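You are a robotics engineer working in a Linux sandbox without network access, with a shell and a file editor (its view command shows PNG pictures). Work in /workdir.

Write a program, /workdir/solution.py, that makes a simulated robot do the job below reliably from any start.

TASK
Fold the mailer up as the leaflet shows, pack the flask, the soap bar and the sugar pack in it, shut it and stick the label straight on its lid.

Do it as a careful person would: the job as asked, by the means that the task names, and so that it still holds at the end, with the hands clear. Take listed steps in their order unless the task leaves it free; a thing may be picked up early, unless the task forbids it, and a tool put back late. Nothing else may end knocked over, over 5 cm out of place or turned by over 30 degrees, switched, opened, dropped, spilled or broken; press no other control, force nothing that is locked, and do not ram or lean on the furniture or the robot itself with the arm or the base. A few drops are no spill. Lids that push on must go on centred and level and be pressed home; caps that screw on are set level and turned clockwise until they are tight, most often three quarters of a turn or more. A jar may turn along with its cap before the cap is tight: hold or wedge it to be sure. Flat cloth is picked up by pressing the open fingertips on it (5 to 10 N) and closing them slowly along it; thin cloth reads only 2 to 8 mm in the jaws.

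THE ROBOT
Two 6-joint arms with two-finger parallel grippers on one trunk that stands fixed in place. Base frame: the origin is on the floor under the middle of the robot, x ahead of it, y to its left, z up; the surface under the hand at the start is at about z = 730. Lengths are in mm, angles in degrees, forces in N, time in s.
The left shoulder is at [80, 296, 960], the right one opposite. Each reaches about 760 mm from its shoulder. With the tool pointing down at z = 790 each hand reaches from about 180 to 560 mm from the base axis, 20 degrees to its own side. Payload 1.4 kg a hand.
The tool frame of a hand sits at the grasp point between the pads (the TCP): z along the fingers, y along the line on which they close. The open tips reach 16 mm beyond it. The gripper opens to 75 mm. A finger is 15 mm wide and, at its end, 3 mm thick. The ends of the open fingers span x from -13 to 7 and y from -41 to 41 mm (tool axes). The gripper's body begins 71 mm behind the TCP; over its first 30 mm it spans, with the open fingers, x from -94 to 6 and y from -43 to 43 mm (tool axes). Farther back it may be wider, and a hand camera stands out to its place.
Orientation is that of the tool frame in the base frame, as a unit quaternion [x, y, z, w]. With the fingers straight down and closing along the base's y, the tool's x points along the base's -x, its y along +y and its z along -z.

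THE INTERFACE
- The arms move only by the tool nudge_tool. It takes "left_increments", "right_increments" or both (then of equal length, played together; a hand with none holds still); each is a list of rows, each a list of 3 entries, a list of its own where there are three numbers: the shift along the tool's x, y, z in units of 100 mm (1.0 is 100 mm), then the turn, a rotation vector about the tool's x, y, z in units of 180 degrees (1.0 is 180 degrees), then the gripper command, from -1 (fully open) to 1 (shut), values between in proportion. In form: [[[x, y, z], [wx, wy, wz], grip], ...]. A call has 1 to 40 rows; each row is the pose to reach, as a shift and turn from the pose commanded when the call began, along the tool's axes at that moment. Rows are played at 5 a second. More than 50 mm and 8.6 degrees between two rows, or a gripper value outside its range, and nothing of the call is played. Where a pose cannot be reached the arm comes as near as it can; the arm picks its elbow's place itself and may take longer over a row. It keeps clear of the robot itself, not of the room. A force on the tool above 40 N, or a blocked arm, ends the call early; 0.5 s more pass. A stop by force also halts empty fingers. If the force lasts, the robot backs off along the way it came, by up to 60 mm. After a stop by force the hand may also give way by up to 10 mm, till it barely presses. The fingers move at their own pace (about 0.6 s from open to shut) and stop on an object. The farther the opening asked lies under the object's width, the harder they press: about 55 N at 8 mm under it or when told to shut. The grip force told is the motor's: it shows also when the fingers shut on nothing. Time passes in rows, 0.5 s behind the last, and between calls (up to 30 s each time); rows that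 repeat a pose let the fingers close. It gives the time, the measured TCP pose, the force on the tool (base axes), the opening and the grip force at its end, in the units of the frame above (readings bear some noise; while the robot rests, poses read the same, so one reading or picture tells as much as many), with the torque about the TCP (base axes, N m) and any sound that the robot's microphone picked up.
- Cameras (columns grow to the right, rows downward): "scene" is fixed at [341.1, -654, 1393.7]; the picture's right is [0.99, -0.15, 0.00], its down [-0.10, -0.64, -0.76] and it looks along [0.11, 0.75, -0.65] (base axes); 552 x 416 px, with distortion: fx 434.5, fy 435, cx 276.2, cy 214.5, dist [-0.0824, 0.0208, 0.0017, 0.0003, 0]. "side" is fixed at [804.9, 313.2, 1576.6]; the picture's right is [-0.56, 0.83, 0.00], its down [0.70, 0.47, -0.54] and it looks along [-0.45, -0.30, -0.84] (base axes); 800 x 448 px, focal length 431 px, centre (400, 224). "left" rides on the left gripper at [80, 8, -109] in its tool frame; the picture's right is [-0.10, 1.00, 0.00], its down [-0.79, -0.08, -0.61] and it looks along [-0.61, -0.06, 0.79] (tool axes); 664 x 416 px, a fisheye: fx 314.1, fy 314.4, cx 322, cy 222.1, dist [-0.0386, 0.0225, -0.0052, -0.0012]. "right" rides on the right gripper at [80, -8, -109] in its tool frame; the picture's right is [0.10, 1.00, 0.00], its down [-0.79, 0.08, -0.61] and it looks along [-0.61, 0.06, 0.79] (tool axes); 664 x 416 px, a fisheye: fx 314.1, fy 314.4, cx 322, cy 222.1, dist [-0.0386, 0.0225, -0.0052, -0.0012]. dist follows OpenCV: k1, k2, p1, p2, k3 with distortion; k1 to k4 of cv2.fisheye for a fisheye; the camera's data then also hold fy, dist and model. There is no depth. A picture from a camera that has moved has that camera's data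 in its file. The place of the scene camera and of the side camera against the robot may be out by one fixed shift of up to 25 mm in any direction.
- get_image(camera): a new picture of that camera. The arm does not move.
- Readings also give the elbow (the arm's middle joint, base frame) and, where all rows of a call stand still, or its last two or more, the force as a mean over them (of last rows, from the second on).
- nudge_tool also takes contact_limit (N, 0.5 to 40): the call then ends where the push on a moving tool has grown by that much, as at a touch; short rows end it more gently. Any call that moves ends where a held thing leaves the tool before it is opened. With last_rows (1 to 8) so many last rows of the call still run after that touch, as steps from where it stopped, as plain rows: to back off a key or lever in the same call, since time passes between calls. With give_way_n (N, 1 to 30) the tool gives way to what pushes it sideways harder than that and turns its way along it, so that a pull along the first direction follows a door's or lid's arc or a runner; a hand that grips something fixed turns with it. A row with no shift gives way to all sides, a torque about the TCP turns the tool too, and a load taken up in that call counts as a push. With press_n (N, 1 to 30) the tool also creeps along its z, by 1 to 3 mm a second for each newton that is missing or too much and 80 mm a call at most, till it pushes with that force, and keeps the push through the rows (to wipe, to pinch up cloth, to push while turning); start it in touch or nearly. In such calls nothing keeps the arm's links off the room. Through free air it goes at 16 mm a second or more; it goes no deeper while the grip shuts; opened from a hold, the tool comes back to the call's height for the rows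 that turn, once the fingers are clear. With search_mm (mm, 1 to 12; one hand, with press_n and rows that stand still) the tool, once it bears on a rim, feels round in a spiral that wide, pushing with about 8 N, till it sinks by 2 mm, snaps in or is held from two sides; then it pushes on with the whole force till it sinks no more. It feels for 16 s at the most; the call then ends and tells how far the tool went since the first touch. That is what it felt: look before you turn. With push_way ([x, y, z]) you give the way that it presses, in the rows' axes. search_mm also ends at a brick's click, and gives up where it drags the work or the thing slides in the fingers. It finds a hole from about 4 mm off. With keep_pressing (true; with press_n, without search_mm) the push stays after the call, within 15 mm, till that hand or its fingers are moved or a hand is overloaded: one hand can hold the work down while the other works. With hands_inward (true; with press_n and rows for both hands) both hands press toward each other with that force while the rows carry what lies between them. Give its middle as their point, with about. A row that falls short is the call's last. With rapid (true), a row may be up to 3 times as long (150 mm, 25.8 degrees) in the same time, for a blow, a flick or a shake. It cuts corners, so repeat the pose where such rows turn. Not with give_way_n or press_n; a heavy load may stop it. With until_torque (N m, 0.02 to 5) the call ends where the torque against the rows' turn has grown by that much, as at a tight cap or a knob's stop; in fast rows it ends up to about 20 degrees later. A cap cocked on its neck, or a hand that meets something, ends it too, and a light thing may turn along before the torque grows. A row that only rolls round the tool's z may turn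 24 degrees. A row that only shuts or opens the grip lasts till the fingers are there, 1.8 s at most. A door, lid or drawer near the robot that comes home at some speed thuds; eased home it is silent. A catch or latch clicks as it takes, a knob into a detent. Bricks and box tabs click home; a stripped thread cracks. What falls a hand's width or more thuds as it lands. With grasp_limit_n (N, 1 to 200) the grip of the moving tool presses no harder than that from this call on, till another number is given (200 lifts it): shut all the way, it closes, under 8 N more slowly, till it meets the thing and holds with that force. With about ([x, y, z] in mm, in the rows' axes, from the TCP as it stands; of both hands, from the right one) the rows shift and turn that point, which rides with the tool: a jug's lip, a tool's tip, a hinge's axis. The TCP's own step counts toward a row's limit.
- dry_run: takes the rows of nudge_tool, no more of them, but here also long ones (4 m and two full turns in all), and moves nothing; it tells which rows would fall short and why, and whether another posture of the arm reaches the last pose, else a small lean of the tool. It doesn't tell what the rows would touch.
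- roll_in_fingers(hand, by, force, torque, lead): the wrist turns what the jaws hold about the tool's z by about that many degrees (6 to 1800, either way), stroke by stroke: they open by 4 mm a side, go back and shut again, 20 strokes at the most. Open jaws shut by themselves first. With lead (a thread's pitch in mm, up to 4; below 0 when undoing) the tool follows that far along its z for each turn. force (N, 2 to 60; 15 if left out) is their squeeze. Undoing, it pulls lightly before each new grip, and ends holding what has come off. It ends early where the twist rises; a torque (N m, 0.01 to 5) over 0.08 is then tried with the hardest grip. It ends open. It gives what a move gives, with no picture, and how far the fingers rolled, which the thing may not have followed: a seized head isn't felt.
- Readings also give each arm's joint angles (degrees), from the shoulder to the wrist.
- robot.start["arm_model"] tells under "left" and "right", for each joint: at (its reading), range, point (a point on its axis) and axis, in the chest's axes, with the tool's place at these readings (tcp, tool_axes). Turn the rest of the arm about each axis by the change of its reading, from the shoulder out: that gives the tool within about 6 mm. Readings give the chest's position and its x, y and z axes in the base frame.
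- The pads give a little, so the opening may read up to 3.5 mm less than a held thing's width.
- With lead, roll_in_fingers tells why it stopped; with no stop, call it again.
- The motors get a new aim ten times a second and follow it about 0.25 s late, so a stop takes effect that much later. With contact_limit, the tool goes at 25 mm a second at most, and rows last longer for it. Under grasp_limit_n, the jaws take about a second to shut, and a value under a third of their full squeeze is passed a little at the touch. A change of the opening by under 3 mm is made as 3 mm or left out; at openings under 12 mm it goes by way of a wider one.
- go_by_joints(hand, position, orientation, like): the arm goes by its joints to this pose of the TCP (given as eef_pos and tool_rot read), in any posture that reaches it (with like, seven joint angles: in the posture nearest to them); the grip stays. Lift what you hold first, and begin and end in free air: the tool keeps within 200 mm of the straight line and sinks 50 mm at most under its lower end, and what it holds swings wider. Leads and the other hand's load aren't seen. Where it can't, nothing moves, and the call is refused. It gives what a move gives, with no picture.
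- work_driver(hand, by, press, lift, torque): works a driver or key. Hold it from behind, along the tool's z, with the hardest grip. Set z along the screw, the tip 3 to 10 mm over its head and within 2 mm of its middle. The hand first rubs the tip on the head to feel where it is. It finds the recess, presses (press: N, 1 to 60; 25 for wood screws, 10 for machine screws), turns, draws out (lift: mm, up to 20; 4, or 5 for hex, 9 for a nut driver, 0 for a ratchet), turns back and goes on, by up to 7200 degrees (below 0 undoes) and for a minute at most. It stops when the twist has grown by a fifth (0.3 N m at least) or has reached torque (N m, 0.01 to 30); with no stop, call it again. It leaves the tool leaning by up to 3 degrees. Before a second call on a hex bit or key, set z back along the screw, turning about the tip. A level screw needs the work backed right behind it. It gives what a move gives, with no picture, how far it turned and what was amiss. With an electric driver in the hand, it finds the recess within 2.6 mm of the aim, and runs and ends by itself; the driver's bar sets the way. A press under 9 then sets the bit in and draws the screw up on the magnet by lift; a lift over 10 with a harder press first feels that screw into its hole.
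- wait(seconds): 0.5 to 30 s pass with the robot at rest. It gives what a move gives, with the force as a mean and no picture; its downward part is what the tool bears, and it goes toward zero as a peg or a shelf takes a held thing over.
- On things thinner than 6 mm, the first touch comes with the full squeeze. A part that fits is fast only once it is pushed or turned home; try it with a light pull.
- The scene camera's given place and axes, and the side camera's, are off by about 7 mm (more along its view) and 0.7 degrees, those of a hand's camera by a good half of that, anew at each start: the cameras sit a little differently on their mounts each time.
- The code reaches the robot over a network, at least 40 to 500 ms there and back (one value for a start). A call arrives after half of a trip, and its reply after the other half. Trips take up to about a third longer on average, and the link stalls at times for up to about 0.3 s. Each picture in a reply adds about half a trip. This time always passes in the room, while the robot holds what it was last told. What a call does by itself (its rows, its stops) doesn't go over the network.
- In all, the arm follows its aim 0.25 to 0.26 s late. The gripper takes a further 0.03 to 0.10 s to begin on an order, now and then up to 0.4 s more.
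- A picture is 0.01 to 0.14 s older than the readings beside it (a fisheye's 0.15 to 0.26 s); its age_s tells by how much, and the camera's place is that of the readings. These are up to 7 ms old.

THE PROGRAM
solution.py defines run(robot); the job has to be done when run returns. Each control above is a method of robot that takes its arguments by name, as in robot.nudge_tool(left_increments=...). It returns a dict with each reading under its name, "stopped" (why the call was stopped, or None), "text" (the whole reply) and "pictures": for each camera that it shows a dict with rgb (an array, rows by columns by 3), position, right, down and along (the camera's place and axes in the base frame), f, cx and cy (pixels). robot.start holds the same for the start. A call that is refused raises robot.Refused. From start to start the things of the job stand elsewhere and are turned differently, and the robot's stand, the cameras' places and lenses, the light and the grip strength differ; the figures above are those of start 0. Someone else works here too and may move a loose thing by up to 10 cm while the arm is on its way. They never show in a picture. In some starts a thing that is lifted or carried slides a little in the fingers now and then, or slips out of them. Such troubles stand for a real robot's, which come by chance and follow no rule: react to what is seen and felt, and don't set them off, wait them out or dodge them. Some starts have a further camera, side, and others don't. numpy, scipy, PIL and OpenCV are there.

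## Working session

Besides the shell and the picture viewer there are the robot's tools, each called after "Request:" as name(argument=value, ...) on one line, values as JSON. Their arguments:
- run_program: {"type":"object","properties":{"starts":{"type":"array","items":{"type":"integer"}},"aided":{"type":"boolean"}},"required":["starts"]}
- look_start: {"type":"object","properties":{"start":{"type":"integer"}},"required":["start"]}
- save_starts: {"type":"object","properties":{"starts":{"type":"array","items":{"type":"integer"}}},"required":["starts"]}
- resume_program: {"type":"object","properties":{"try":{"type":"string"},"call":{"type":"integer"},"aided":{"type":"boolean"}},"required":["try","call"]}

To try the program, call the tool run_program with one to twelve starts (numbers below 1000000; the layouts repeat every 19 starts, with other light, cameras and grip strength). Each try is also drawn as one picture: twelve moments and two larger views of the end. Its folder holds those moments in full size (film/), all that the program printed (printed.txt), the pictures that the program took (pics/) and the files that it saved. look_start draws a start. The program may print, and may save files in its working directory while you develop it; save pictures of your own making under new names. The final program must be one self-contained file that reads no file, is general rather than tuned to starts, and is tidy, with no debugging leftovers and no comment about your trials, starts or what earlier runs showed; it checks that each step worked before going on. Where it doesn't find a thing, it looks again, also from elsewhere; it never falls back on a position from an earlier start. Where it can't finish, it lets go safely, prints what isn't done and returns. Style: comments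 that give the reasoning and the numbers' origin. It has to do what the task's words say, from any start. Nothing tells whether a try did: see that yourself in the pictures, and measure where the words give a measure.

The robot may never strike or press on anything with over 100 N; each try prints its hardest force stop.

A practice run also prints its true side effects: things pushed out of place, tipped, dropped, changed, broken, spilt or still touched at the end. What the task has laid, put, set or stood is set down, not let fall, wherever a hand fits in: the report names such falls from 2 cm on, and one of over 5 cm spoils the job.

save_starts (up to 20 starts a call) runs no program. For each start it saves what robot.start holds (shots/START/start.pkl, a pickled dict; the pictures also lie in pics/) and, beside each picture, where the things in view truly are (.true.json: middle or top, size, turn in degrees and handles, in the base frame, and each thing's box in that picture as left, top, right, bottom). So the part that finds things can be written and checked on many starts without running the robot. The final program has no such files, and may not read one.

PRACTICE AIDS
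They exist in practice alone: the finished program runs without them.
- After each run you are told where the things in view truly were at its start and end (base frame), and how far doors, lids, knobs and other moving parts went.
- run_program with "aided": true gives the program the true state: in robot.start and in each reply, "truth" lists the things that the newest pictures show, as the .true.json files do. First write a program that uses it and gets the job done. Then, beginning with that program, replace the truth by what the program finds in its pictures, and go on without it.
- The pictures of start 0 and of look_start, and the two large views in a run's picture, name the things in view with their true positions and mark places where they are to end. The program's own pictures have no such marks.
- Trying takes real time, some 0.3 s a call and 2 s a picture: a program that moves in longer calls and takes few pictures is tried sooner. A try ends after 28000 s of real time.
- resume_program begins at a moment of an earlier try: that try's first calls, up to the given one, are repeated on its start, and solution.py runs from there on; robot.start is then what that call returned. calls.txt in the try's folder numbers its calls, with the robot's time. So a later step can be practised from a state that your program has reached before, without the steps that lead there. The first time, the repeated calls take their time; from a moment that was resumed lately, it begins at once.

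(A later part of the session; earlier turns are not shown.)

```bash
cd /workdir; cut -c1-170 runs/100_start102/log.txt; python3 /tmp/tm.py 100:102 154 164 "mailer right back ear" | cut -c1-130
```

```text
[156] l [111.7  87.9  46.3][73.2 88.3  4.7] f0.1 M[302.0, -21.0, 732.0] -102.0 t0 lbe=100.3 rbe=93.6 rfe=0.7 rlw=0.6
[157] l [100.4  78.8  46.9][61.  78.6  6.1] f0.2 M[293.0, -7.0, 732.0] -102.0 t0 lbe=100.3 rbe=93.1 rfe=0.7 rlw=0.6
[158] l [105.2  79.7  54.7][57.8 79.8  5.2] f0.0 M[295.0, -4.0, 732.0] -102.0 t0 lbe=100.3 rbe=64.9 rfe=0.6 rlw=0.6
[159] l [60.6 45.6 94.9][12.9 45.1 45.7] f0.1 M[283.0, 13.0, 732.0] -102.0 t0 lbe=100.3 rbe=64.7 rfe=0.6 rlw=0.6
[166] look ls 633 off[ 6. -1.  0.] lbe~97 WRONG rbe39/65 M[283.0, 13.0, 732.0] -102.0 t0 lbe=100.3 lfe=0.4 rbe=64.7 rfe=0.6
[171] look rs 420  lbe~96  M[283.0, 13.0, 732.0] -102.0 t0 lbe=100.3 lfe=0.4 low=0.4 rbe=64.7 rfe=0.6
[171] MARK end
154 go_by 375.5 [298.0, -23.0, 732.0] -102.0 0 [(121.8, [368.0, -125.0, 755.0])] 32.4 [0.0, 0.0, 0.1] 
155 wait 376.6 [298.0, -23.0, 732.0] -102.0 0 [(121.8, [368.0, -125.0, 755.0])] 32.4 [0.5, -1.1, 0.8] 
156 nudge 378.1 [302.0, -21.0, 732.0] -102.0 0 [(93.6, [369.0, -135.0, 758.0])] 56.7 [-0.5, -0.6, 1.7] 
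157 nudge 379.3 [293.0, -7.0, 732.0] -102.0 0 [(93.1, [360.0, -121.0, 758.0])] 56.7 [3.2, -4.8, -3.4] 
158 nudge 380.6 [295.0, -4.0, 732.0] -102.0 0 [(64.9, [359.0, -131.0, 755.0])] 68.6 [-2.1, 2.7, 3.4] 
159 nudge 382.4 [283.0, 13.0, 732.0] -102.0 0 [(64.7, [348.0, -114.0, 755.0])] 68.6 [3.0, -3.8, -4.0] 
160 go_by 383.1 [283.0, 13.0, 732.0] -102.0 0 [(64.7, [348.0, -114.0, 755.0])] 68.6 [2.8, -4.6, -3.1] 
161 wait 384.2 [283.0, 13.0, 732.0] -102.0 0 [(64.7, [348.0, -114.0, 755.0])] 68.6 [3.8, -3.8, -4.1] 
162 nudge 389.1 [283.0, 13.0, 732.0] -102.0 0 [(64.7, [348.0, -114.0, 755.0])] 68.6 [-1.1, -1.3, -3.8] 
163 nudge 394.1 [283.0, 13.0, 732.0] -102.0 0 [(64.7, [348.0, -114.0, 755.0])] 74.8 [-2.8, 5.5, -1.2] 
164 get_i 0 [283.0, 13.0, 732.0] -102.0 0 [(64.7, [348.0, -114.0, 755.0])] None None 
```

```bash
cd /workdir && export OMP_NUM_THREADS=1 && sed -i 's/DONE (13|14|15|17) /DONE (15|16|18) /' /tmp/it.py && python3 /tmp/it.py 99; grep -c "packed" runs/099_start*/log.txt | cut -c15- | tr '\n' ' '; sed -n '/DONE 13/,/DONE 14/p' runs/099_start42/log.txt | cut -c1-110; python3 /tmp/lb.py 99 | cut -c1-200
```

```text
99:42 | 56,14/2 -57,14/-4 0,8/0 | 55,14/2 -47,12/-3 0,8/-1 | 55,14/1 -48,13/-3 -2,9/-1  wings [96, 98]
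99:47 | 58,10/0 -54,13/-1 2,9/0 | 45,8/0 -54,13/-1 -0,9/0 | 44,8/0 -54,13/-1 -1,7/0  wings [97, 95]
99:49 | 56,15/1 -54,10/-2 3,6/0 | 47,15/1 -53,10/-2 3,6/1 | 46,15/1 -54,11/-2 2,6/1  wings [98, 98]
99:68 | 58,16/2 -55,10/-2 3,8/-1 | 47,15/0 -52,10/-2 2,8/0 | 48,14/1 -52,10/-2 3,7/1  wings [96, 97]
99:97 | 56,11/0 -55,13/-3 1,4/-1 | 48,10/0 -54,13/-3 1,4/-1 | 48,11/1 -55,12/-2 1,4/0  wings [96, 98]
99:98 | 56,16/0 -54,9/0 2,4/0 | 46,15/0 -53,9/0 -0,4/0 | 44,15/1 -54,8/0 -0,4/1  wings [97, 97]
99:100 | 58,19/2 -52,6/-2 4,4/0 | 57,19/1 -50,6/-2 4,4/0 | 57,20/1 -51,7/-3 3,4/-1  wings [95, 96]
99:101 | 57,13/4 -55,15/-1 2,11/1 | 56,13/4 -47,14/-1 2,11/1 | 57,11/5 -46,13/-1 3,9/1  wings [97, 97]
100/log.txt:3 101/log.txt:3 102/log.txt:0 108/log.txt:3 110/log.txt:4 113/log.txt:4 42/log.txt:3 47/log.txt:4 49/log.txt:3 68/log.txt:4 97/log.txt:3 98/log.txt:3 [501] DONE 13 load 2s
[501] site 391 -81 -90 c0.0
[503] find suga 0.86 [ 2. -3. -2.]
[503] sugar pack left 90 25 1
[505] Trouble with packing the sugar pack: the sugar pack is no longer where it was
[510] look ls 370  li~-1  M[392.0, -77.0, 731.0] -89.0 t0 bw=89.4 fw=89.3 lbe=89.5 lfe=89.5 liw=98.2 llw=0.4 l
[515] look rs 277  li~-2  M[392.0, -77.0, 731.0] -89.0 t0 fw=89.3 lfe=89.5 liw=98.2 llw=0.4 lwt=81.1 l=-1.1 rf
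[515] site 390 -82 -90 c0.0
[518] find suga 0.87 [ 4. -2. -2.]
[520] find suga 0.88 [  4. -11.  -1.]
[520] sugar pack left 90 45 1
[531] find suga 0.87 [ 6. -3. -1.]
[533] find suga 0.87 [ 5. -2.  0.]
[533] sugar pack left 90 45 1
[544] find suga 0.87 [ 3. -8. -2.]
[544] sugar pack left 45 25 1
[555] find suga 0.87 [ 4. -5. -1.]
[555] sugar pack -1 33 1
[557] Trouble with packing the sugar pack: the sugar pack is no longer where it was
[562] look ls 364  li~-2  M[392.0, -77.0, 731.0] -89.0 t0 bw=89.4 fw=89.3 lbe=89.5 lfe=89.5 liw=98.2 llw=0.4 l
[567] look rs 287  li~-2  M[392.0, -77.0, 731.0] -89.0 t0 fw=89.3 lfe=89.5 liw=98.2 llw=0.4 lwt=81.1 l=-1.1 rf
[567] site 390 -82 -90 c0.0
[570] find suga 0.87 [ 3. -7. -1.]
[570] sugar pack -1 33 1
[590] find suga 0.60 [ 5. -1. -1.]
[590] DONE 14 load 10smultiprocessing.pool.RemoteTraceback: 
"""
Traceback (most recent call last):
  File "/tmp/it.py", line 8, in f
    return s+f"  wings {R.ang(n,'right wing','left wing')}"
                              ^
UnboundLocalError: cannot access local variable 'n' where it is not associated with a value
"""

The above exception was the direct cause of the following exception:

Traceback (most recent call last):
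  File "/tmp/it.py", line 9, in <module>
    for n in sys.argv[1:]: each(f,n)
                           ~~~~^^^^^
  File "/workdir/tools/fast.py", line 23, in each
    for r in p.imap(f,runs(n) if not isinstance(n,list) else n):
             ~~~~~~^^^^^^^^^^^^^^^^^^^^^^^^^^^^^^^^^^^^^^^^^^^^
UnboundLocalError: cannot access local variable 'n' where it is not associated with a value
multiprocessing.pool.RemoteTraceback: 
"""
Traceback (most recent call last):
  File "/tmp/lb.py", line 10, in f
    s+=str(np.round(L0['centre']))+f" y{L0['yaw']:.0f} "+[x[1][x[1].index('labe')+4:] for x in lines(run,'find labe') if x[0]==n][-1]+'\n   '
                                                         ~~~~~~~~~~~~~~~~~~~~~~~~~~~~~~~~~~~~~~~~~~~~~~~~~~~~~~~~~~~~~~~~~~~~~~~~^^^^
IndexError: list index out of range
"""

The above exception was the direct cause of the following exception:

Traceback (most recent call last):
  File "/tmp/lb.py", line 18, in <module>
    each(f,sys.argv[1] if len(sys.argv)==2 else sys.argv[1:])
    ~~~~^^^^^^^^^^^^^^^^^^^^^^^^^^^^^^^^^^^^^^^^^^^^^^^^^^^^^
  File "/workdir/tools/fast.py", line 23, in each
    for r in p.imap(f,runs(n) if not isinstance(n,list) else n):
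             ~~~~~~^^^^^^^^^^^^^^^^^^^^^^^^^^^^^^^^^^^^^^^^^^^^
IndexError: list index out of range
```

```bash
cd /workdir && export OMP_NUM_THREADS=1 && cat > /tmp/dr.py <<'E'
import sys,re; sys.path.insert(0,'/workdir/tools')
from fast import *
def f(run):
    L=lines(run,r'\] packed ')
    if not L: return
    R=Run(run); out=[]
    for n0,l in L[:int(sys.argv[2])]:
        name='soap bar' if 'soap' in l else 'sugar pack'; h=l.split()[-3]
        ns=[n for n in range(n0+1,n0+14) if R.hand(n)==h][:8]; R.ref(ns[1]); s=f"{run:7s}{name[:4]} {h[0]}"
        for n in ns[2:7]:
            T=R.TT[n-R.n0]; p=R.tip(n,h,(5,0,16)); a=R.b.arms[h]; t=apply(inv(R.b.tracker.M)@a.true_pose(R.S[n+1][1][h]['told'],0),(5,0,16))
            s+=f" |{p[0]:.0f},{p[1]:.0f},{p[2]:.0f} c{t[0]:.0f} i{apply(inv(tpose(T['mailer'])),np.array(T[name]['centre']))[0]:.0f}"
        out.append(s+f" box {np.hypot(*np.subtract(T['mailer']['centre'],R.TT[ns[0]-R.n0]['mailer']['centre'])[:2]):.0f}")
    return '\n'.join(out)
each(f,sys.argv[1])
E
python3 /tmp/dr.py 99 2
```

```text
99:42  soap r |57,10,37 c60 i56 |55,12,23 c59 i56 |56,11,22 c70 i56 |52,10,22 c43 i56 |53,11,23 c46 i56 box 0
99:42  suga r |-60,12,44 c-58 i-57 |-59,14,23 c-55 i-57 |-60,12,22 c-43 i-57 |-47,10,22 c-17 i-47 |-46,12,24 c-44 i-47 box 0
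99:47  soap l |61,14,44 c58 i58 |59,13,24 c54 i58 |58,13,23 c41 i58 |46,13,24 c15 i49 |46,13,23 c40 i49 box 0
99:47  suga l |-53,12,40 c-56 i-54 |-53,14,24 c-58 i-54 |-52,13,23 c-63 i-54 |-49,12,23 c-40 i-54 |-50,14,24 c-50 i-54 box 0
99:49  soap l |60,13,43 c56 i56 |59,13,24 c53 i56 |58,11,22 c37 i56 |43,11,22 c11 i47 |45,12,24 c46 i47 box 0
99:49  suga l |-56,13,40 c-57 i-54 |-55,13,23 c-57 i-54 |-55,11,22 c-66 i-54 |-53,11,22 c-45 i-54 |-54,13,24 c-44 i-54 box 0
99:68  soap l |62,14,43 c59 i58 |61,13,23 c58 i58 |60,12,22 c35 i58 |46,10,23 c15 i51 |46,12,24 c43 i51 box 0
99:68  suga l |-56,13,40 c-57 i-55 |-56,13,24 c-57 i-55 |-56,12,23 c-65 i-55 |-49,10,22 c-42 i-52 |-50,12,24 c-48 i-52 box 0
99:97  soap l |58,15,43 c55 i56 |58,15,24 c53 i56 |58,13,23 c42 i56 |46,15,24 c14 i48 |47,16,24 c41 i48 box 0
99:97  suga l |-56,12,40 c-59 i-55 |-55,14,25 c-59 i-55 |-55,13,24 c-67 i-55 |-50,11,24 c-40 i-55 |-52,13,25 c-46 i-55 box 0
99:98  soap l |60,14,43 c56 i56 |58,12,24 c53 i56 |57,11,22 c41 i56 |44,11,22 c14 i46 |44,12,23 c40 i46 box 0
99:98  suga l |-54,10,39 c-56 i-54 |-52,13,24 c-57 i-54 |-54,11,22 c-68 i-54 |-51,10,22 c-44 i-54 |-52,11,23 c-44 i-54 box 0
99:100 soap r |58,15,44 c59 i58 |60,13,23 c63 i58 |60,12,23 c73 i58 |57,11,23 c46 i58 |57,13,25 c42 i57 box 0
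99:100 suga r |-55,16,43 c-49 i-52 |-53,12,24 c-49 i-52 |-51,13,22 c-34 i-52 |-45,14,23 c-10 i-50 |-47,13,24 c-43 i-50 box 0
99:101 soap r |59,13,41 c63 i57 |59,13,24 c64 i57 |58,11,23 c72 i57 |55,11,23 c43 i57 |51,12,25 c41 i56 box 0
99:101 suga r |-60,13,44 c-52 i-55 |-58,12,23 c-51 i-55 |-58,11,22 c-33 i-55 |-48,10,23 c-14 i-47 |-49,11,24 c-42 i-47 box 0
99:108 soap l |57,14,42 c52 i55 |56,14,24 c52 i55 |56,12,22 c40 i55 |46,13,23 c17 i47 |47,12,23 c42 i47 box 0
99:108 suga l |-56,12,40 c-57 i-55 |-56,14,24 c-58 i-55 |-54,12,23 c-64 i-55 |-50,12,23 c-42 i-55 |-51,13,24 c-46 i-55 box 0
99:110 soap l |60,15,44 c55 i58 |57,13,23 c53 i58 |57,14,24 c46 i58 |48,15,23 c14 i51 |50,15,24 c46 i51 box 0
99:110 suga l |-54,12,40 c-59 i-55 |-53,13,24 c-58 i-55 |-54,13,23 c-63 i-55 |-51,10,23 c-41 i-55 |-53,13,23 c-46 i-54 box 0
99:113 soap r |54,13,43 c57 i57 |56,12,23 c60 i57 |58,12,23 c72 i57 |54,10,22 c43 i57 |54,11,23 c40 i56 box 0
99:113 suga l |-56,14,42 c-58 i-56 |-56,13,24 c-57 i-56 |-56,12,23 c-68 i-56 |-53,11,23 c-43 i-56 |-54,12,24 c-44 i-56 box 0
```

```bash
cd /workdir && export OMP_NUM_THREADS=1 && cat > /tmp/e4.py <<'E'
import sys; sys.path.insert(0,'/workdir/tools')
from ed import *
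sub('src/pack.py','''        self.go(hand, *map(place, (0.25, 0.5, 0.75, 1)), speed=8, push=force * (0.3 * way - UP))
        self.go(hand, place(1))
''','''        self.go(hand, *map(place, (0.25, 0.5, 0.75, 1)), speed=8, push=force * (0.3 * way - UP))
        for _ in range(2):      # the joints' friction may hold the hand back by 10 mm
            lack = (place(1) - self.arms[hand].true_pose())[:3, 3] @ way
            if lack > 4:
                self.go(hand, pose(min(lack, 10) * way) @ self.here(hand), speed=8, push=force * (0.3 * way - UP))
        self.go(hand, place(1))
''')
sub('src/job.py','''        for again in range(4):
            self.margin = Job.margin + 10 * again
''','''        for again in range(6):
            self.margin = Job.margin + 10 * min(again, 2)
''')
E
python3 /tmp/e4.py; cat > /tmp/vf.py <<'E'
import sys,re; sys.path.insert(0,'/workdir/tools')
from lib import *
ims=[]
for run,ns in (('99:42',(505,557)),('99:49',(63,))):
    for n,b,p,ex,T in looks(run,'x'):
        if n in ns:
            t=T['sugar pack']; G=b.tracker.M@inv(tpose(T['mailer'])); P=G@pose([*t['centre'][:2],750],rot('z',t['yaw']))
            s,F=match(p,LOOKS['sugar pack'],P,30,2,np.arange(-16,16.1,4)); print(run,n,t['centre'],round(s,2),np.round(gap(F,P)))
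            im=np.uint8(p.rgb).copy(); im[p.covered>0,2]=160; ims.append(small(im,0.55))
save(sheet(ims,3))
E
python3 /tmp/vf.py
```

```text
99:42 505 [650.0, 139.0, 740.0] 0.73 [3. 0.]
99:42 557 [553.0, 195.0, 740.0] 0.83 [17.  0.]
99:49 63 [595.0, 194.0, 740.0] 0.62 [3. 0.]
```

View /workdir/v/a.png

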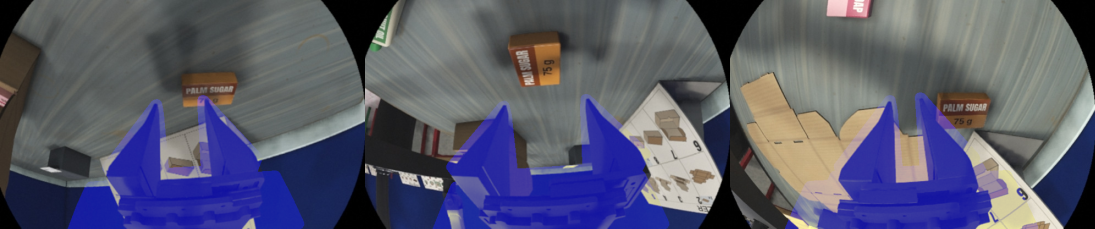

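```bash
cd /workdir && export OMP_NUM_THREADS=1 && python3 tools/build.py all && time tools/mocks.sh 6 13 9 15 && N=4 tools/mocksum.sh 6 13 9 15; grep -h "wing" /tmp/mock/{6,13,9,15}.txt
```

```text
== 6 mock ok, calls 807, 81 s slides 0
[347] site 374 -78 -90 c1.2
== 13 mock ok, calls 793, 90 s slides 0
[345] site 383 13 -84 c1.2
== 9 mock ok, calls 894, 122 s slides 0
[389] site 403 92 -85 c1.2
== 15 mock ok, calls 889, 118 s slides 0
[407] site 405 42 -84 c1.2
[662] right wing 175 200 1 0.6
[686] left wing 175 -20 -1 0.6
[703] DONE 18 fold_left_wing 1s
[646] right wing 175 200 1 0.6
[670] left wing 180 -18 1 0.3
[687] DONE 18 fold_left_wing 1s
[725] right wing 175 200 1 0.5
[760] left wing 175 -20 -1 0.5
[777] DONE 18 fold_left_wing 6s
[721] right wing 170 190 1 0.7
[756] left wing 175 -20 -1 0.5
[773] DONE 18 fold_left_wing 5s
real	3m29.223s
user	6m47.849s
sys	0m0.485s
```

Request:
run_program(starts=[108,102,101,47,114,96,103,105,107,109,111,112], aided=true)

```text
start 108: the program ran to its end; ended at 2247 s after 907 calls; force stops 0; side effects: none; picture: runs/101_start108/film.png
truly, at the start (base frame, mm): mailer middle [283.0, -17.0, 731.0], turned -114.0 degrees; flask middle [287.0, 398.0, 740.0], turned -154.0 degrees; mailer inside top [287.0, -19.0, 733.0], turned -114.0 degrees; soap bar middle [598.0, 385.0, 740.0], turned 64.0 degrees; sugar pack middle [529.0, 215.0, 740.0], turned -71.0 degrees; label middle [279.0, -311.0, 805.0], turned -106.0 degrees; mailer front wall middle [200.0, 19.0, 731.0], turned to 0.0 degrees (shut 90.0, open 0.0); mailer right outer wall middle [228.0, -141.0, 731.0], turned to -0.0 degrees (shut 90.0, open 0.0); mailer back wall middle [366.0, -54.0, 731.0], turned to -0.0 degrees (shut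 90.0, open 0.0); mailer right front ear middle [150.0, -96.0, 731.0], turned to -0.0 degrees (shut 90.0, open 0.0); mailer right back ear middle [313.0, -169.0, 731.0], turned to 0.0 degrees (shut 90.0, open 0.0); mailer right wall top middle [214.0, -173.0, 731.0], turned to 0.0 degrees (shut 90.0, open 0.0); mailer left inner wall middle [366.0, 169.0, 731.0], turned to 0.0 degrees (shut 90.0, open 0.0); mailer left wall top middle [352.0, 138.0, 731.0], turned to 0.0 degrees (shut 90.0, open 0.0); mailer left front ear middle [253.0, 134.0, 731.0], turned to -0.0 degrees (shut 90.0, open 0.0); mailer right inner wall middle [200.0, -204.0, 731.0], turned to 0.0 degrees (shut 90.0, open 0.0)
truly, at the end (base frame, mm): mailer middle [347.0, 16.0, 731.0], turned -89.0 degrees; flask middle [357.0, 15.0, 743.0], turned -179.0 degrees; mailer inside top [351.0, 16.0, 733.0], turned -89.0 degrees; soap bar middle [366.0, -31.0, 743.0], turned 0.0 degrees; sugar pack middle [360.0, 64.0, 743.0], turned 0.0 degrees; label middle [351.0, -1.0, 794.0], turned -90.0 degrees; label feeder middle [336.0, -327.0, 767.0], turned -106.0 degrees; mailer left wall top middle [345.0, 116.0, 795.0], turned to 81.3 degrees (shut 90.0, open 0.0); mailer left outer wall middle [345.0, 119.0, 763.0], turned to 89.6 degrees (shut 90.0, open 0.0); mailer left front ear middle [312.0, 115.0, 762.0], turned to 89.5 degrees (shut 90.0, open 0.0); mailer left inner wall middle [345.0, 112.0, 765.0], turned to 98.0 degrees (shut 90.0, open 0.0); mailer left lid wing middle [346.0, 106.0, 769.0], turned to 94.4 degrees (shut 90.0, open 0.0); mailer right wall top middle [349.0, -85.0, 795.0], turned to 80.4 degrees (shut 90.0, open 0.0); mailer left back ear middle [377.0, 116.0, 761.0], turned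 to 89.5 degrees (shut 90.0, open 0.0); mailer right outer wall middle [349.0, -88.0, 763.0], turned to 89.6 degrees (shut 90.0, open 0.0); mailer right front ear middle [316.0, -85.0, 762.0], turned to 89.5 degrees (shut 90.0, open 0.0)
truly, parts that move: mailer front wall turns from 90 (shut) to 0 (open) degrees: 0 at the start, 0 to 142.6 on the way, 89.4 at the end; mailer right outer wall turns from 90 (shut) to 0 (open) degrees: -0 at the start, -0.1 to 90.2 on the way, 89.6 at the end; mailer back wall turns from 90 (shut) to 0 (open) degrees: -0 at the start, -0.3 to 91.3 on the way, 91 at the end; mailer right front ear turns from 90 (shut) to 0 (open) degrees: -0 at the start, -13.4 to 172 on the way, 89.5 at the end; mailer right back ear turns from 90 (shut) to 0 (open) degrees: 0 at the start, 0 to 165.3 on the way, 89.5 at the end; mailer right wall top turns from 90 (shut) to 0 (open) degrees: 0 at the start, -2.6 to 99.6 on the way, 80.4 at the end; mailer left inner wall turns from 90 (shut) to 0 (open) degrees: 0 at the start, -0.2 to 120.1 on the way, 98 at the end; mailer left wall top turns from 90 (shut) to 0 (open) degrees: 0 at the start, -2.8 to 100.2 on the way, 81.3 at the end

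start 102: the program ran to its end; ended at 1938 s after 830 calls; force stops 0; side effects: none; picture: runs/101_start102/film.png
truly, at the start (base frame, mm): mailer middle [311.0, -53.0, 731.0], turned -98.0 degrees; flask middle [297.0, 385.0, 740.0], turned 133.0 degrees; mailer inside top [315.0, -53.0, 733.0], turned -98.0 degrees; soap bar middle [556.0, 238.0, 740.0], turned 155.0 degrees; sugar pack middle [401.0, 263.0, 740.0], turned 10.0 degrees; label middle [304.0, -356.0, 805.0], turned -110.0 degrees; mailer right outer wall middle [292.0, -187.0, 731.0], turned to -0.0 degrees (shut 90.0, open 0.0); mailer back wall middle [401.0, -66.0, 731.0], turned to -0.0 degrees (shut 90.0, open 0.0); mailer right back ear middle [382.0, -190.0, 731.0], turned to 0.0 degrees (shut 90.0, open 0.0); mailer right wall top middle [287.0, -221.0, 731.0], turned to 0.0 degrees (shut 90.0, open 0.0); mailer front wall middle [222.0, -40.0, 731.0], turned to 0.0 degrees (shut 90.0, open 0.0); mailer right front ear middle [205.0, -165.0, 731.0], turned to -0.0 degrees (shut 90.0, open 0.0); mailer left inner wall middle [340.0, 149.0, 731.0], turned to 0.0 degrees (shut 90.0, open 0.0); mailer right inner wall middle [282.0, -255.0, 731.0], turned to 0.0 degrees (shut 90.0, open 0.0); mailer left wall top middle [335.0, 115.0, 731.0], turned to 0.0 degrees (shut 90.0, open 0.0); mailer lid middle [489.0, -78.0, 731.0], turned to -0.0 degrees (shut 90.0, open 0.0)
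truly, at the end (base frame, mm): mailer middle [386.0, 12.0, 731.0], turned -85.0 degrees; flask middle [395.0, 8.0, 743.0], turned -176.0 degrees; mailer inside top [390.0, 12.0, 733.0], turned -85.0 degrees; soap bar middle [401.0, -37.0, 743.0], turned -176.0 degrees; label middle [390.0, -3.0, 794.0], turned -85.0 degrees; label feeder middle [360.0, -377.0, 767.0], turned -110.0 degrees; mailer left wall top middle [376.0, 112.0, 795.0], turned to 84.4 degrees (shut 90.0, open 0.0); mailer left outer wall middle [376.0, 115.0, 763.0], turned to 89.6 degrees (shut 90.0, open 0.0); mailer left front ear middle [343.0, 108.0, 762.0], turned to 89.5 degrees (shut 90.0, open 0.0); mailer left inner wall middle [377.0, 108.0, 764.0], turned to 94.9 degrees (shut 90.0, open 0.0); mailer left lid wing middle [378.0, 101.0, 769.0], turned to 97.5 degrees (shut 90.0, open 0.0); mailer left back ear middle [408.0, 115.0, 761.0], turned to 89.5 degrees (shut 90.0, open 0.0); mailer right wall top middle [396.0, -88.0, 795.0], turned to 82.8 degrees (shut 90.0, open 0.0); mailer right front ear middle [363.0, -91.0, 762.0], turned to 89.5 degrees (shut 90.0, open 0.0); mailer right outer wall middle [396.0, -91.0, 763.0], turned to 89.6 degrees (shut 90.0, open 0.0); mailer right inner wall middle [395.0, -84.0, 764.0], turned to 96.5 degrees (shut 90.0, open 0.0)
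truly, parts that move: mailer right outer wall turns from 90 (shut) to 0 (open) degrees: -0 at the start, -0 to 90.4 on the way, 89.6 at the end; mailer back wall turns from 90 (shut) to 0 (open) degrees: -0 at the start, -0.1 to 91.2 on the way, 90.9 at the end; mailer right back ear turns from 90 (shut) to 0 (open) degrees: 0 at the start, 0 to 171.9 on the way, 89.5 at the end; mailer right wall top turns from 90 (shut) to 0 (open) degrees: 0 at the start, -2.5 to 111 on the way, 82.8 at the end; mailer front wall turns from 90 (shut) to 0 (open) degrees: 0 at the start, 0 to 141.7 on the way, 89.4 at the end; mailer right front ear turns from 90 (shut) to 0 (open) degrees: -0 at the start, -11.5 to 168.9 on the way, 89.5 at the end; mailer left inner wall turns from 90 (shut) to 0 (open) degrees: 0 at the start, -8.3 to 120.4 on the way, 94.9 at the end; mailer right inner wall turns from 90 (shut) to 0 (open) degrees: 0 at the start, -9.8 to 144.9 on the way, 96.5 at the end

start 101: the program ran to its end; ended at 3138 s after 1427 calls; force stops 0; side effects: po box front is still touched; picture: runs/101_start101/film.png
truly, at the start (base frame, mm): mailer middle [334.0, -68.0, 731.0], turned -99.0 degrees; flask middle [465.0, 206.0, 740.0], turned -18.0 degrees; mailer inside top [338.0, -68.0, 733.0], turned -99.0 degrees; soap bar middle [653.0, 300.0, 740.0], turned 170.0 degrees; sugar pack middle [236.0, 383.0, 740.0], turned 83.0 degrees; label middle [301.0, -401.0, 805.0], turned -102.0 degrees; mailer front wall middle [245.0, -54.0, 731.0], turned to 0.0 degrees (shut 90.0, open 0.0); mailer right outer wall middle [313.0, -201.0, 731.0], turned to -0.0 degrees (shut 90.0, open 0.0); mailer back wall middle [423.0, -82.0, 731.0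], turned to -0.0 degrees (shut 90.0, open 0.0); mailer right front ear middle [226.0, -179.0, 731.0], turned to -0.0 degrees (shut 90.0, open 0.0); mailer right wall top middle [308.0, -236.0, 731.0], turned to 0.0 degrees (shut 90.0, open 0.0); mailer right back ear middle [402.0, -206.0, 731.0], turned to 0.0 degrees (shut 90.0, open 0.0); mailer left outer wall middle [355.0, 66.0, 731.0], turned to -0.0 degrees (shut 90.0, open 0.0); mailer right inner wall middle [302.0, -269.0, 731.0], turned to 0.0 degrees (shut 90.0, open 0.0); mailer left front ear middle [265.0, 71.0, 731.0], turned to -0.0 degrees (shut 90.0, open 0.0); mailer left back ear middle [441.0, 43.0, 731.0], turned to 0.0 degrees (shut 90.0, open 0.0)
truly, at the end (base frame, mm): mailer middle [373.0, -75.0, 764.0], turned -85.0 degrees; flask middle [497.0, 204.0, 740.0], turned -18.0 degrees; mailer inside top [377.0, -74.0, 763.0], turned -85.0 degrees; soap bar middle [653.0, 300.0, 740.0], turned 170.0 degrees; sugar pack middle [236.0, 383.0, 740.0], turned 83.0 degrees; label middle [301.0, -401.0, 805.0], turned -102.0 degrees; mailer left front ear middle [349.0, 25.0, 819.0], turned to 87.6 degrees (shut 90.0, open 0.0); mailer front wall middle [333.0, -78.0, 828.0], turned to 72.4 degrees (shut 90.0, open 0.0); mailer left outer wall middle [375.0, 49.0, 785.0], turned to 50.6 degrees (shut 90.0, open 0.0); mailer left inner wall middle [400.0, 43.0, 820.0], turned to 73.1 degrees (shut 90.0, open 0.0); mailer left wall top middle [389.0, 71.0, 808.0], turned to 33.7 degrees (shut 90.0, open 0.0); mailer left back ear middle [439.0, 32.0, 761.0], turned to 88.9 degrees (shut 90.0, open 0.0); mailer right front ear middle [366.0, -176.0, 819.0], turned to 89.4 degrees (shut 90.0,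 open 0.0); mailer back wall middle [452.0, -68.0, 735.0], turned to 41.6 degrees (shut 90.0, open 0.0); label feeder middle [360.0, -413.0, 767.0], turned -102.0 degrees; mailer right outer wall middle [388.0, -208.0, 770.0], turned to 12.9 degrees (shut 90.0, open 0.0)
truly, parts that move: mailer front wall turns from 90 (shut) to 0 (open) degrees: 0 at the start, 0 to 140.8 on the way, 72.4 at the end; mailer right outer wall turns from 90 (shut) to 0 (open) degrees: -0 at the start, -0.1 to 87 on the way, 12.9 at the end; mailer back wall turns from 90 (shut) to 0 (open) degrees: -0 at the start, -0 to 92.3 on the way, 41.6 at the end; mailer right front ear turns from 90 (shut) to 0 (open) degrees: -0 at the start, -9.5 to 172 on the way, 89.4 at the end; mailer right wall top turns from 90 (shut) to 0 (open) degrees: 0 at the start, -2.7 to 105.6 on the way, 60.8 at the end; mailer right back ear turns from 90 (shut) to 0 (open) degrees: 0 at the start, 0 to 171.4 on the way, 90.7 at the end; mailer left outer wall turns from 90 (shut) to 0 (open) degrees: -0 at the start, -0 to 90.5 on the way, 50.6 at the end; mailer right inner wall turns from 90 (shut) to 0 (open) degrees: 0 at the start, -4.6 to 111.9 on the way, 12.8 at the end

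start 47: the program ran to its end; ended at 2800 s after 1146 calls; force stops 0; side effects: none; picture: runs/101_start47/film.png
truly, at the start (base frame, mm): mailer middle [243.0, 152.0, 731.0], turned -82.0 degrees; flask middle [220.0, 512.0, 740.0], turned 95.0 degrees; mailer inside top [247.0, 153.0, 733.0], turned -82.0 degrees; soap bar middle [499.0, 383.0, 740.0], turned 90.0 degrees; sugar pack middle [399.0, 474.0, 740.0], turned -50.0 degrees; label middle [378.0, -180.0, 805.0], turned -91.0 degrees; mailer right outer wall middle [261.0, 18.0, 731.0], turned to -0.0 degrees (shut 90.0, open 0.0); mailer right wall top middle [266.0, -16.0, 731.0], turned to 0.0 degrees (shut 90.0, open 0.0); mailer right inner wall middle [270.0, -50.0, 731.0], turned to 0.0 degrees (shut 90.0, open 0.0); mailer right back ear middle [348.0, 39.0, 731.0], turned to 0.0 degrees (shut 90.0, open 0.0); mailer right front ear middle [172.0, 16.0, 731.0], turned to -0.0 degrees (shut 90.0, open 0.0); mailer back wall middle [333.0, 164.0, 731.0], turned to -0.0 degrees (shut 90.0, open 0.0); mailer left inner wall middle [217.0, 355.0, 731.0], turned to 0.0 degrees (shut 90.0, open 0.0); mailer front wall middle [154.0, 140.0, 731.0], turned to 0.0 degrees (shut 90.0, open 0.0); mailer right lid wing middle [437.0, 61.0, 731.0], turned to 0.0 degrees (shut 90.0, open 0.0); mailer left back ear middle [315.0, 289.0, 731.0], turned to 0.0 degrees (shut 90.0, open 0.0)
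truly, at the end (base frame, mm): mailer middle [351.0, 4.0, 731.0], turned -98.0 degrees; flask middle [360.0, -1.0, 743.0], turned -8.0 degrees; mailer inside top [355.0, 3.0, 733.0], turned -98.0 degrees; soap bar middle [357.0, -47.0, 743.0], turned -7.0 degrees; sugar pack middle [376.0, 46.0, 743.0], turned -9.0 degrees; label middle [348.0, -13.0, 794.0], turned -98.0 degrees; label feeder middle [438.0, -180.0, 767.0], turned -91.0 degrees; mailer left wall top middle [364.0, 103.0, 795.0], turned to 82.5 degrees (shut 90.0, open 0.0); mailer right wall top middle [338.0, -95.0, 795.0], turned to 82.0 degrees (shut 90.0, open 0.0); mailer left outer wall middle [365.0, 107.0, 763.0], turned to 89.6 degrees (shut 90.0, open 0.0); mailer right outer wall middle [338.0, -99.0, 763.0], turned to 89.6 degrees (shut 90.0, open 0.0); mailer left inner wall middle [364.0, 99.0, 764.0], turned to 96.8 degrees (shut 90.0, open 0.0); mailer right back ear middle [370.0, -100.0, 761.0], turned to 89.5 degrees (shut 90.0, open 0.0); mailer right inner wall middle [339.0, -92.0, 764.0], turned to 97.3 degrees (shut 90.0, open 0.0); mailer left lid wing middle [364.0, 93.0, 769.0], turned to 95.6 degrees (shut 90.0, open 0.0); mailer right front ear middle [305.0, -91.0, 762.0], turned to 89.5 degrees (shut 90.0, open 0.0)
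truly, parts that move: mailer right outer wall turns from 90 (shut) to 0 (open) degrees: -0 at the start, -0.1 to 89.7 on the way, 89.6 at the end; mailer right wall top turns from 90 (shut) to 0 (open) degrees: 0 at the start, -3 to 105.1 on the way, 82 at the end; mailer right inner wall turns from 90 (shut) to 0 (open) degrees: 0 at the start, -0.6 to 123.5 on the way, 97.3 at the end; mailer right back ear turns from 90 (shut) to 0 (open) degrees: 0 at the start, 0 to 172 on the way, 89.5 at the end; mailer right front ear turns from 90 (shut) to 0 (open) degrees: -0 at the start, -12.8 to 172 on the way, 89.5 at the end; mailer back wall turns from 90 (shut) to 0 (open) degrees: -0 at the start, -0.1 to 91.6 on the way, 90.9 at the end; mailer left inner wall turns from 90 (shut) to 0 (open) degrees: 0 at the start, 0 to 143.6 on the way, 96.8 at the end; mailer front wall turns from 90 (shut) to 0 (open) degrees: 0 at the start, 0 to 142.4 on the way, 89.4 at the end

start 114: the program ran to its end; ended at 3063 s after 1177 calls; force stops 0; side effects: po box is still touched; po box left back ear is still touched; po box left inner is still touched; picture: runs/101_start114/film.png
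truly, at the start (base frame, mm): mailer middle [371.0, 35.0, 731.0], turned -127.0 degrees; flask middle [413.0, 320.0, 740.0], turned -149.0 degrees; mailer inside top [374.0, 33.0, 733.0], turned -127.0 degrees; soap bar middle [638.0, 232.0, 740.0], turned -177.0 degrees; sugar pack middle [545.0, 276.0, 740.0], turned 113.0 degrees; label middle [491.0, -295.0, 805.0], turned -98.0 degrees; mailer right outer wall middle [290.0, -72.0, 731.0], turned to -0.0 degrees (shut 90.0, open 0.0); mailer right back ear middle [366.0, -119.0, 731.0], turned to 0.0 degrees (shut 90.0, open 0.0); mailer right wall top middle [268.0, -100.0, 731.0], turned to 0.0 degrees (shut 90.0, open 0.0); mailer right inner wall middle [248.0, -128.0, 731.0], turned to 0.0 degrees (shut 90.0, open 0.0); mailer left front ear middle [376.0, 190.0, 731.0], turned to -0.0 degrees (shut 90.0, open 0.0); mailer right front ear middle [224.0, -12.0, 731.0], turned to -0.0 degrees (shut 90.0, open 0.0); mailer right lid wing middle [445.0, -165.0, 731.0], turned to 0.0 degrees (shut 90.0, open 0.0); mailer back wall middle [443.0, -20.0, 731.0], turned to -0.0 degrees (shut 90.0, open 0.0); mailer front wall middle [299.0, 90.0, 731.0], turned to 0.0 degrees (shut 90.0, open 0.0); mailer lid middle [514.0, -73.0, 731.0], turned to -0.0 degrees (shut 90.0, open 0.0)
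truly, at the end (base frame, mm): mailer middle [407.0, -78.0, 731.0], turned -73.0 degrees; flask middle [430.0, 346.0, 740.0], turned -150.0 degrees; mailer inside top [411.0, -77.0, 733.0], turned -73.0 degrees; soap bar middle [638.0, 232.0, 740.0], turned -177.0 degrees; sugar pack middle [559.0, 334.0, 740.0], turned 114.0 degrees; label middle [491.0, -295.0, 805.0], turned -98.0 degrees; mailer left back ear middle [416.0, 32.0, 767.0], turned to 84.3 degrees (shut 90.0, open 0.0); mailer right back ear middle [476.0, -166.0, 767.0], turned to 81.7 degrees (shut 90.0, open 0.0); mailer left inner wall middle [366.0, 56.0, 755.0], turned to 104.1 degrees (shut 90.0, open 0.0); mailer right front ear middle [402.0, -189.0, 765.0], turned to 79.4 degrees (shut 90.0, open 0.0); mailer left outer wall middle [367.0, 51.0, 735.0], turned to 6.2 degrees (shut 90.0, open 0.0); mailer right outer wall middle [446.0, -207.0, 739.0], turned to 12.8 degrees (shut 90.0, open 0.0); mailer left front ear middle [343.0, 3.0, 765.0], turned to 97.7 degrees (shut 90.0, open 0.0); mailer left wall top middle [358.0, 82.0, 741.0], turned to 49.5 degrees (shut 90.0, open 0.0); mailer right wall top middle [455.0, -237.0, 749.0], turned to 58.4 degrees (shut 90.0, open 0.0); mailer back wall middle [471.0, -59.0, 762.0], turned to 76.1 degrees (shut 90.0, open 0.0)
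truly, parts that move: mailer right outer wall turns from 90 (shut) to 0 (open) degrees: -0 at the start, -0 to 82.8 on the way, 12.8 at the end; mailer right back ear turns from 90 (shut) to 0 (open) degrees: 0 at the start, 0 to 171.1 on the way, 81.7 at the end; mailer right wall top turns from 90 (shut) to 0 (open) degrees: 0 at the start, -2.9 to 101.3 on the way, 58.4 at the end; mailer right inner wall turns from 90 (shut) to 0 (open) degrees: 0 at the start, 0 to 121.1 on the way, 21.3 at the end; mailer left front ear turns from 90 (shut) to 0 (open) degrees: -0 at the start, -10.2 to 172 on the way, 97.7 at the end; mailer right front ear turns from 90 (shut) to 0 (open) degrees: -0 at the start, -10.2 to 172 on the way, 79.4 at the end; mailer right lid wing turns from 90 (shut) to 0 (open) degrees: 0 at the start, -0.8 to 0.1 on the way, -0.6 at the end; mailer back wall turns from 90 (shut) to 0 (open) degrees: -0 at the start, -0 to 92.1 on the way, 76.1 at the end

start 96: the program ran to its end; ended at 2134 s after 912 calls; force stops 1, the hardest at 40 N; side effects: none; picture: runs/101_start96/film.png
truly, at the start (base frame, mm): mailer middle [359.0, 7.0, 731.0], turned -103.0 degrees; flask middle [289.0, 307.0, 740.0], turned -63.0 degrees; mailer inside top [363.0, 6.0, 733.0], turned -103.0 degrees; soap bar middle [563.0, 183.0, 740.0], turned 19.0 degrees; sugar pack middle [430.0, 386.0, 740.0], turned -178.0 degrees; label middle [481.0, -375.0, 805.0], turned -118.0 degrees; mailer right outer wall middle [328.0, -125.0, 731.0], turned to -0.0 degrees (shut 90.0, open 0.0); mailer right wall top middle [320.0, -159.0, 731.0], turned to 0.0 degrees (shut 90.0, open 0.0); mailer left inner wall middle [406.0, 205.0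, 731.0], turned to 0.0 degrees (shut 90.0, open 0.0); mailer right front ear middle [243.0, -96.0, 731.0], turned to -0.0 degrees (shut 90.0, open 0.0); mailer left wall top middle [398.0, 172.0, 731.0], turned to 0.0 degrees (shut 90.0, open 0.0); mailer right inner wall middle [312.0, -192.0, 731.0], turned to 0.0 degrees (shut 90.0, open 0.0); mailer right back ear middle [417.0, -137.0, 731.0], turned to 0.0 degrees (shut 90.0, open 0.0); mailer left outer wall middle [390.0, 138.0, 731.0], turned to -0.0 degrees (shut 90.0, open 0.0); mailer left front ear middle [301.0, 150.0, 731.0], turned to -0.0 degrees (shut 90.0, open 0.0); mailer front wall middle [271.0, 27.0, 731.0], turned to 0.0 degrees (shut 90.0, open 0.0)
truly, at the end (base frame, mm): mailer middle [358.0, -50.0, 731.0], turned -103.0 degrees; flask middle [368.0, -51.0, 743.0], turned -11.0 degrees; mailer inside top [362.0, -51.0, 733.0], turned -103.0 degrees; soap bar middle [364.0, -97.0, 743.0], turned -11.0 degrees; sugar pack middle [384.0, -4.0, 743.0], turned 164.0 degrees; label middle [358.0, -60.0, 794.0], turned -104.0 degrees; mailer right wall top middle [335.0, -147.0, 795.0], turned to 80.0 degrees (shut 90.0, open 0.0); label feeder middle [534.0, -403.0, 767.0], turned -118.0 degrees; mailer right outer wall middle [334.0, -150.0, 763.0], turned to 89.6 degrees (shut 90.0, open 0.0); mailer right back ear middle [367.0, -154.0, 761.0], turned to 89.5 degrees (shut 90.0, open 0.0); mailer right inner wall middle [336.0, -143.0, 765.0], turned to 99.2 degrees (shut 90.0, open 0.0); mailer right lid wing middle [338.0, -137.0, 769.0], turned to 95.8 degrees (shut 90.0, open 0.0); mailer right front ear middle [303.0, -140.0, 762.0], turned to 89.5 degrees (shut 90.0, open 0.0);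 mailer lid middle [359.0, -50.0, 792.0], turned to 91.4 degrees (shut 90.0, open 0.0); mailer left wall top middle [381.0, 48.0, 795.0], turned to 81.6 degrees (shut 90.0, open 0.0); mailer left front ear middle [349.0, 55.0, 762.0], turned to 89.5 degrees (shut 90.0, open 0.0)
truly, parts that move: mailer right outer wall turns from 90 (shut) to 0 (open) degrees: -0 at the start, -0.1 to 90.4 on the way, 89.6 at the end; mailer right wall top turns from 90 (shut) to 0 (open) degrees: 0 at the start, -3 to 91.5 on the way, 80 at the end; mailer left inner wall turns from 90 (shut) to 0 (open) degrees: 0 at the start, -6.8 to 120.4 on the way, 97.7 at the end; mailer right front ear turns from 90 (shut) to 0 (open) degrees: -0 at the start, -11.8 to 172 on the way, 89.5 at the end; mailer left wall top turns from 90 (shut) to 0 (open) degrees: 0 at the start, -3 to 115.3 on the way, 81.6 at the end; mailer right inner wall turns from 90 (shut) to 0 (open) degrees: 0 at the start, 0 to 115.2 on the way, 99.2 at the end; mailer right back ear turns from 90 (shut) to 0 (open) degrees: 0 at the start, 0 to 172 on the way, 89.5 at the end; mailer left outer wall turns from 90 (shut) to 0 (open) degrees: -0 at the start, -0.1 to 90.4 on the way, 89.6 at the end

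start 103: the program ran to its end; ended at 2092 s after 840 calls; force stops 0; side effects: po box right back ear is still touched; picture: runs/101_start103/film.png
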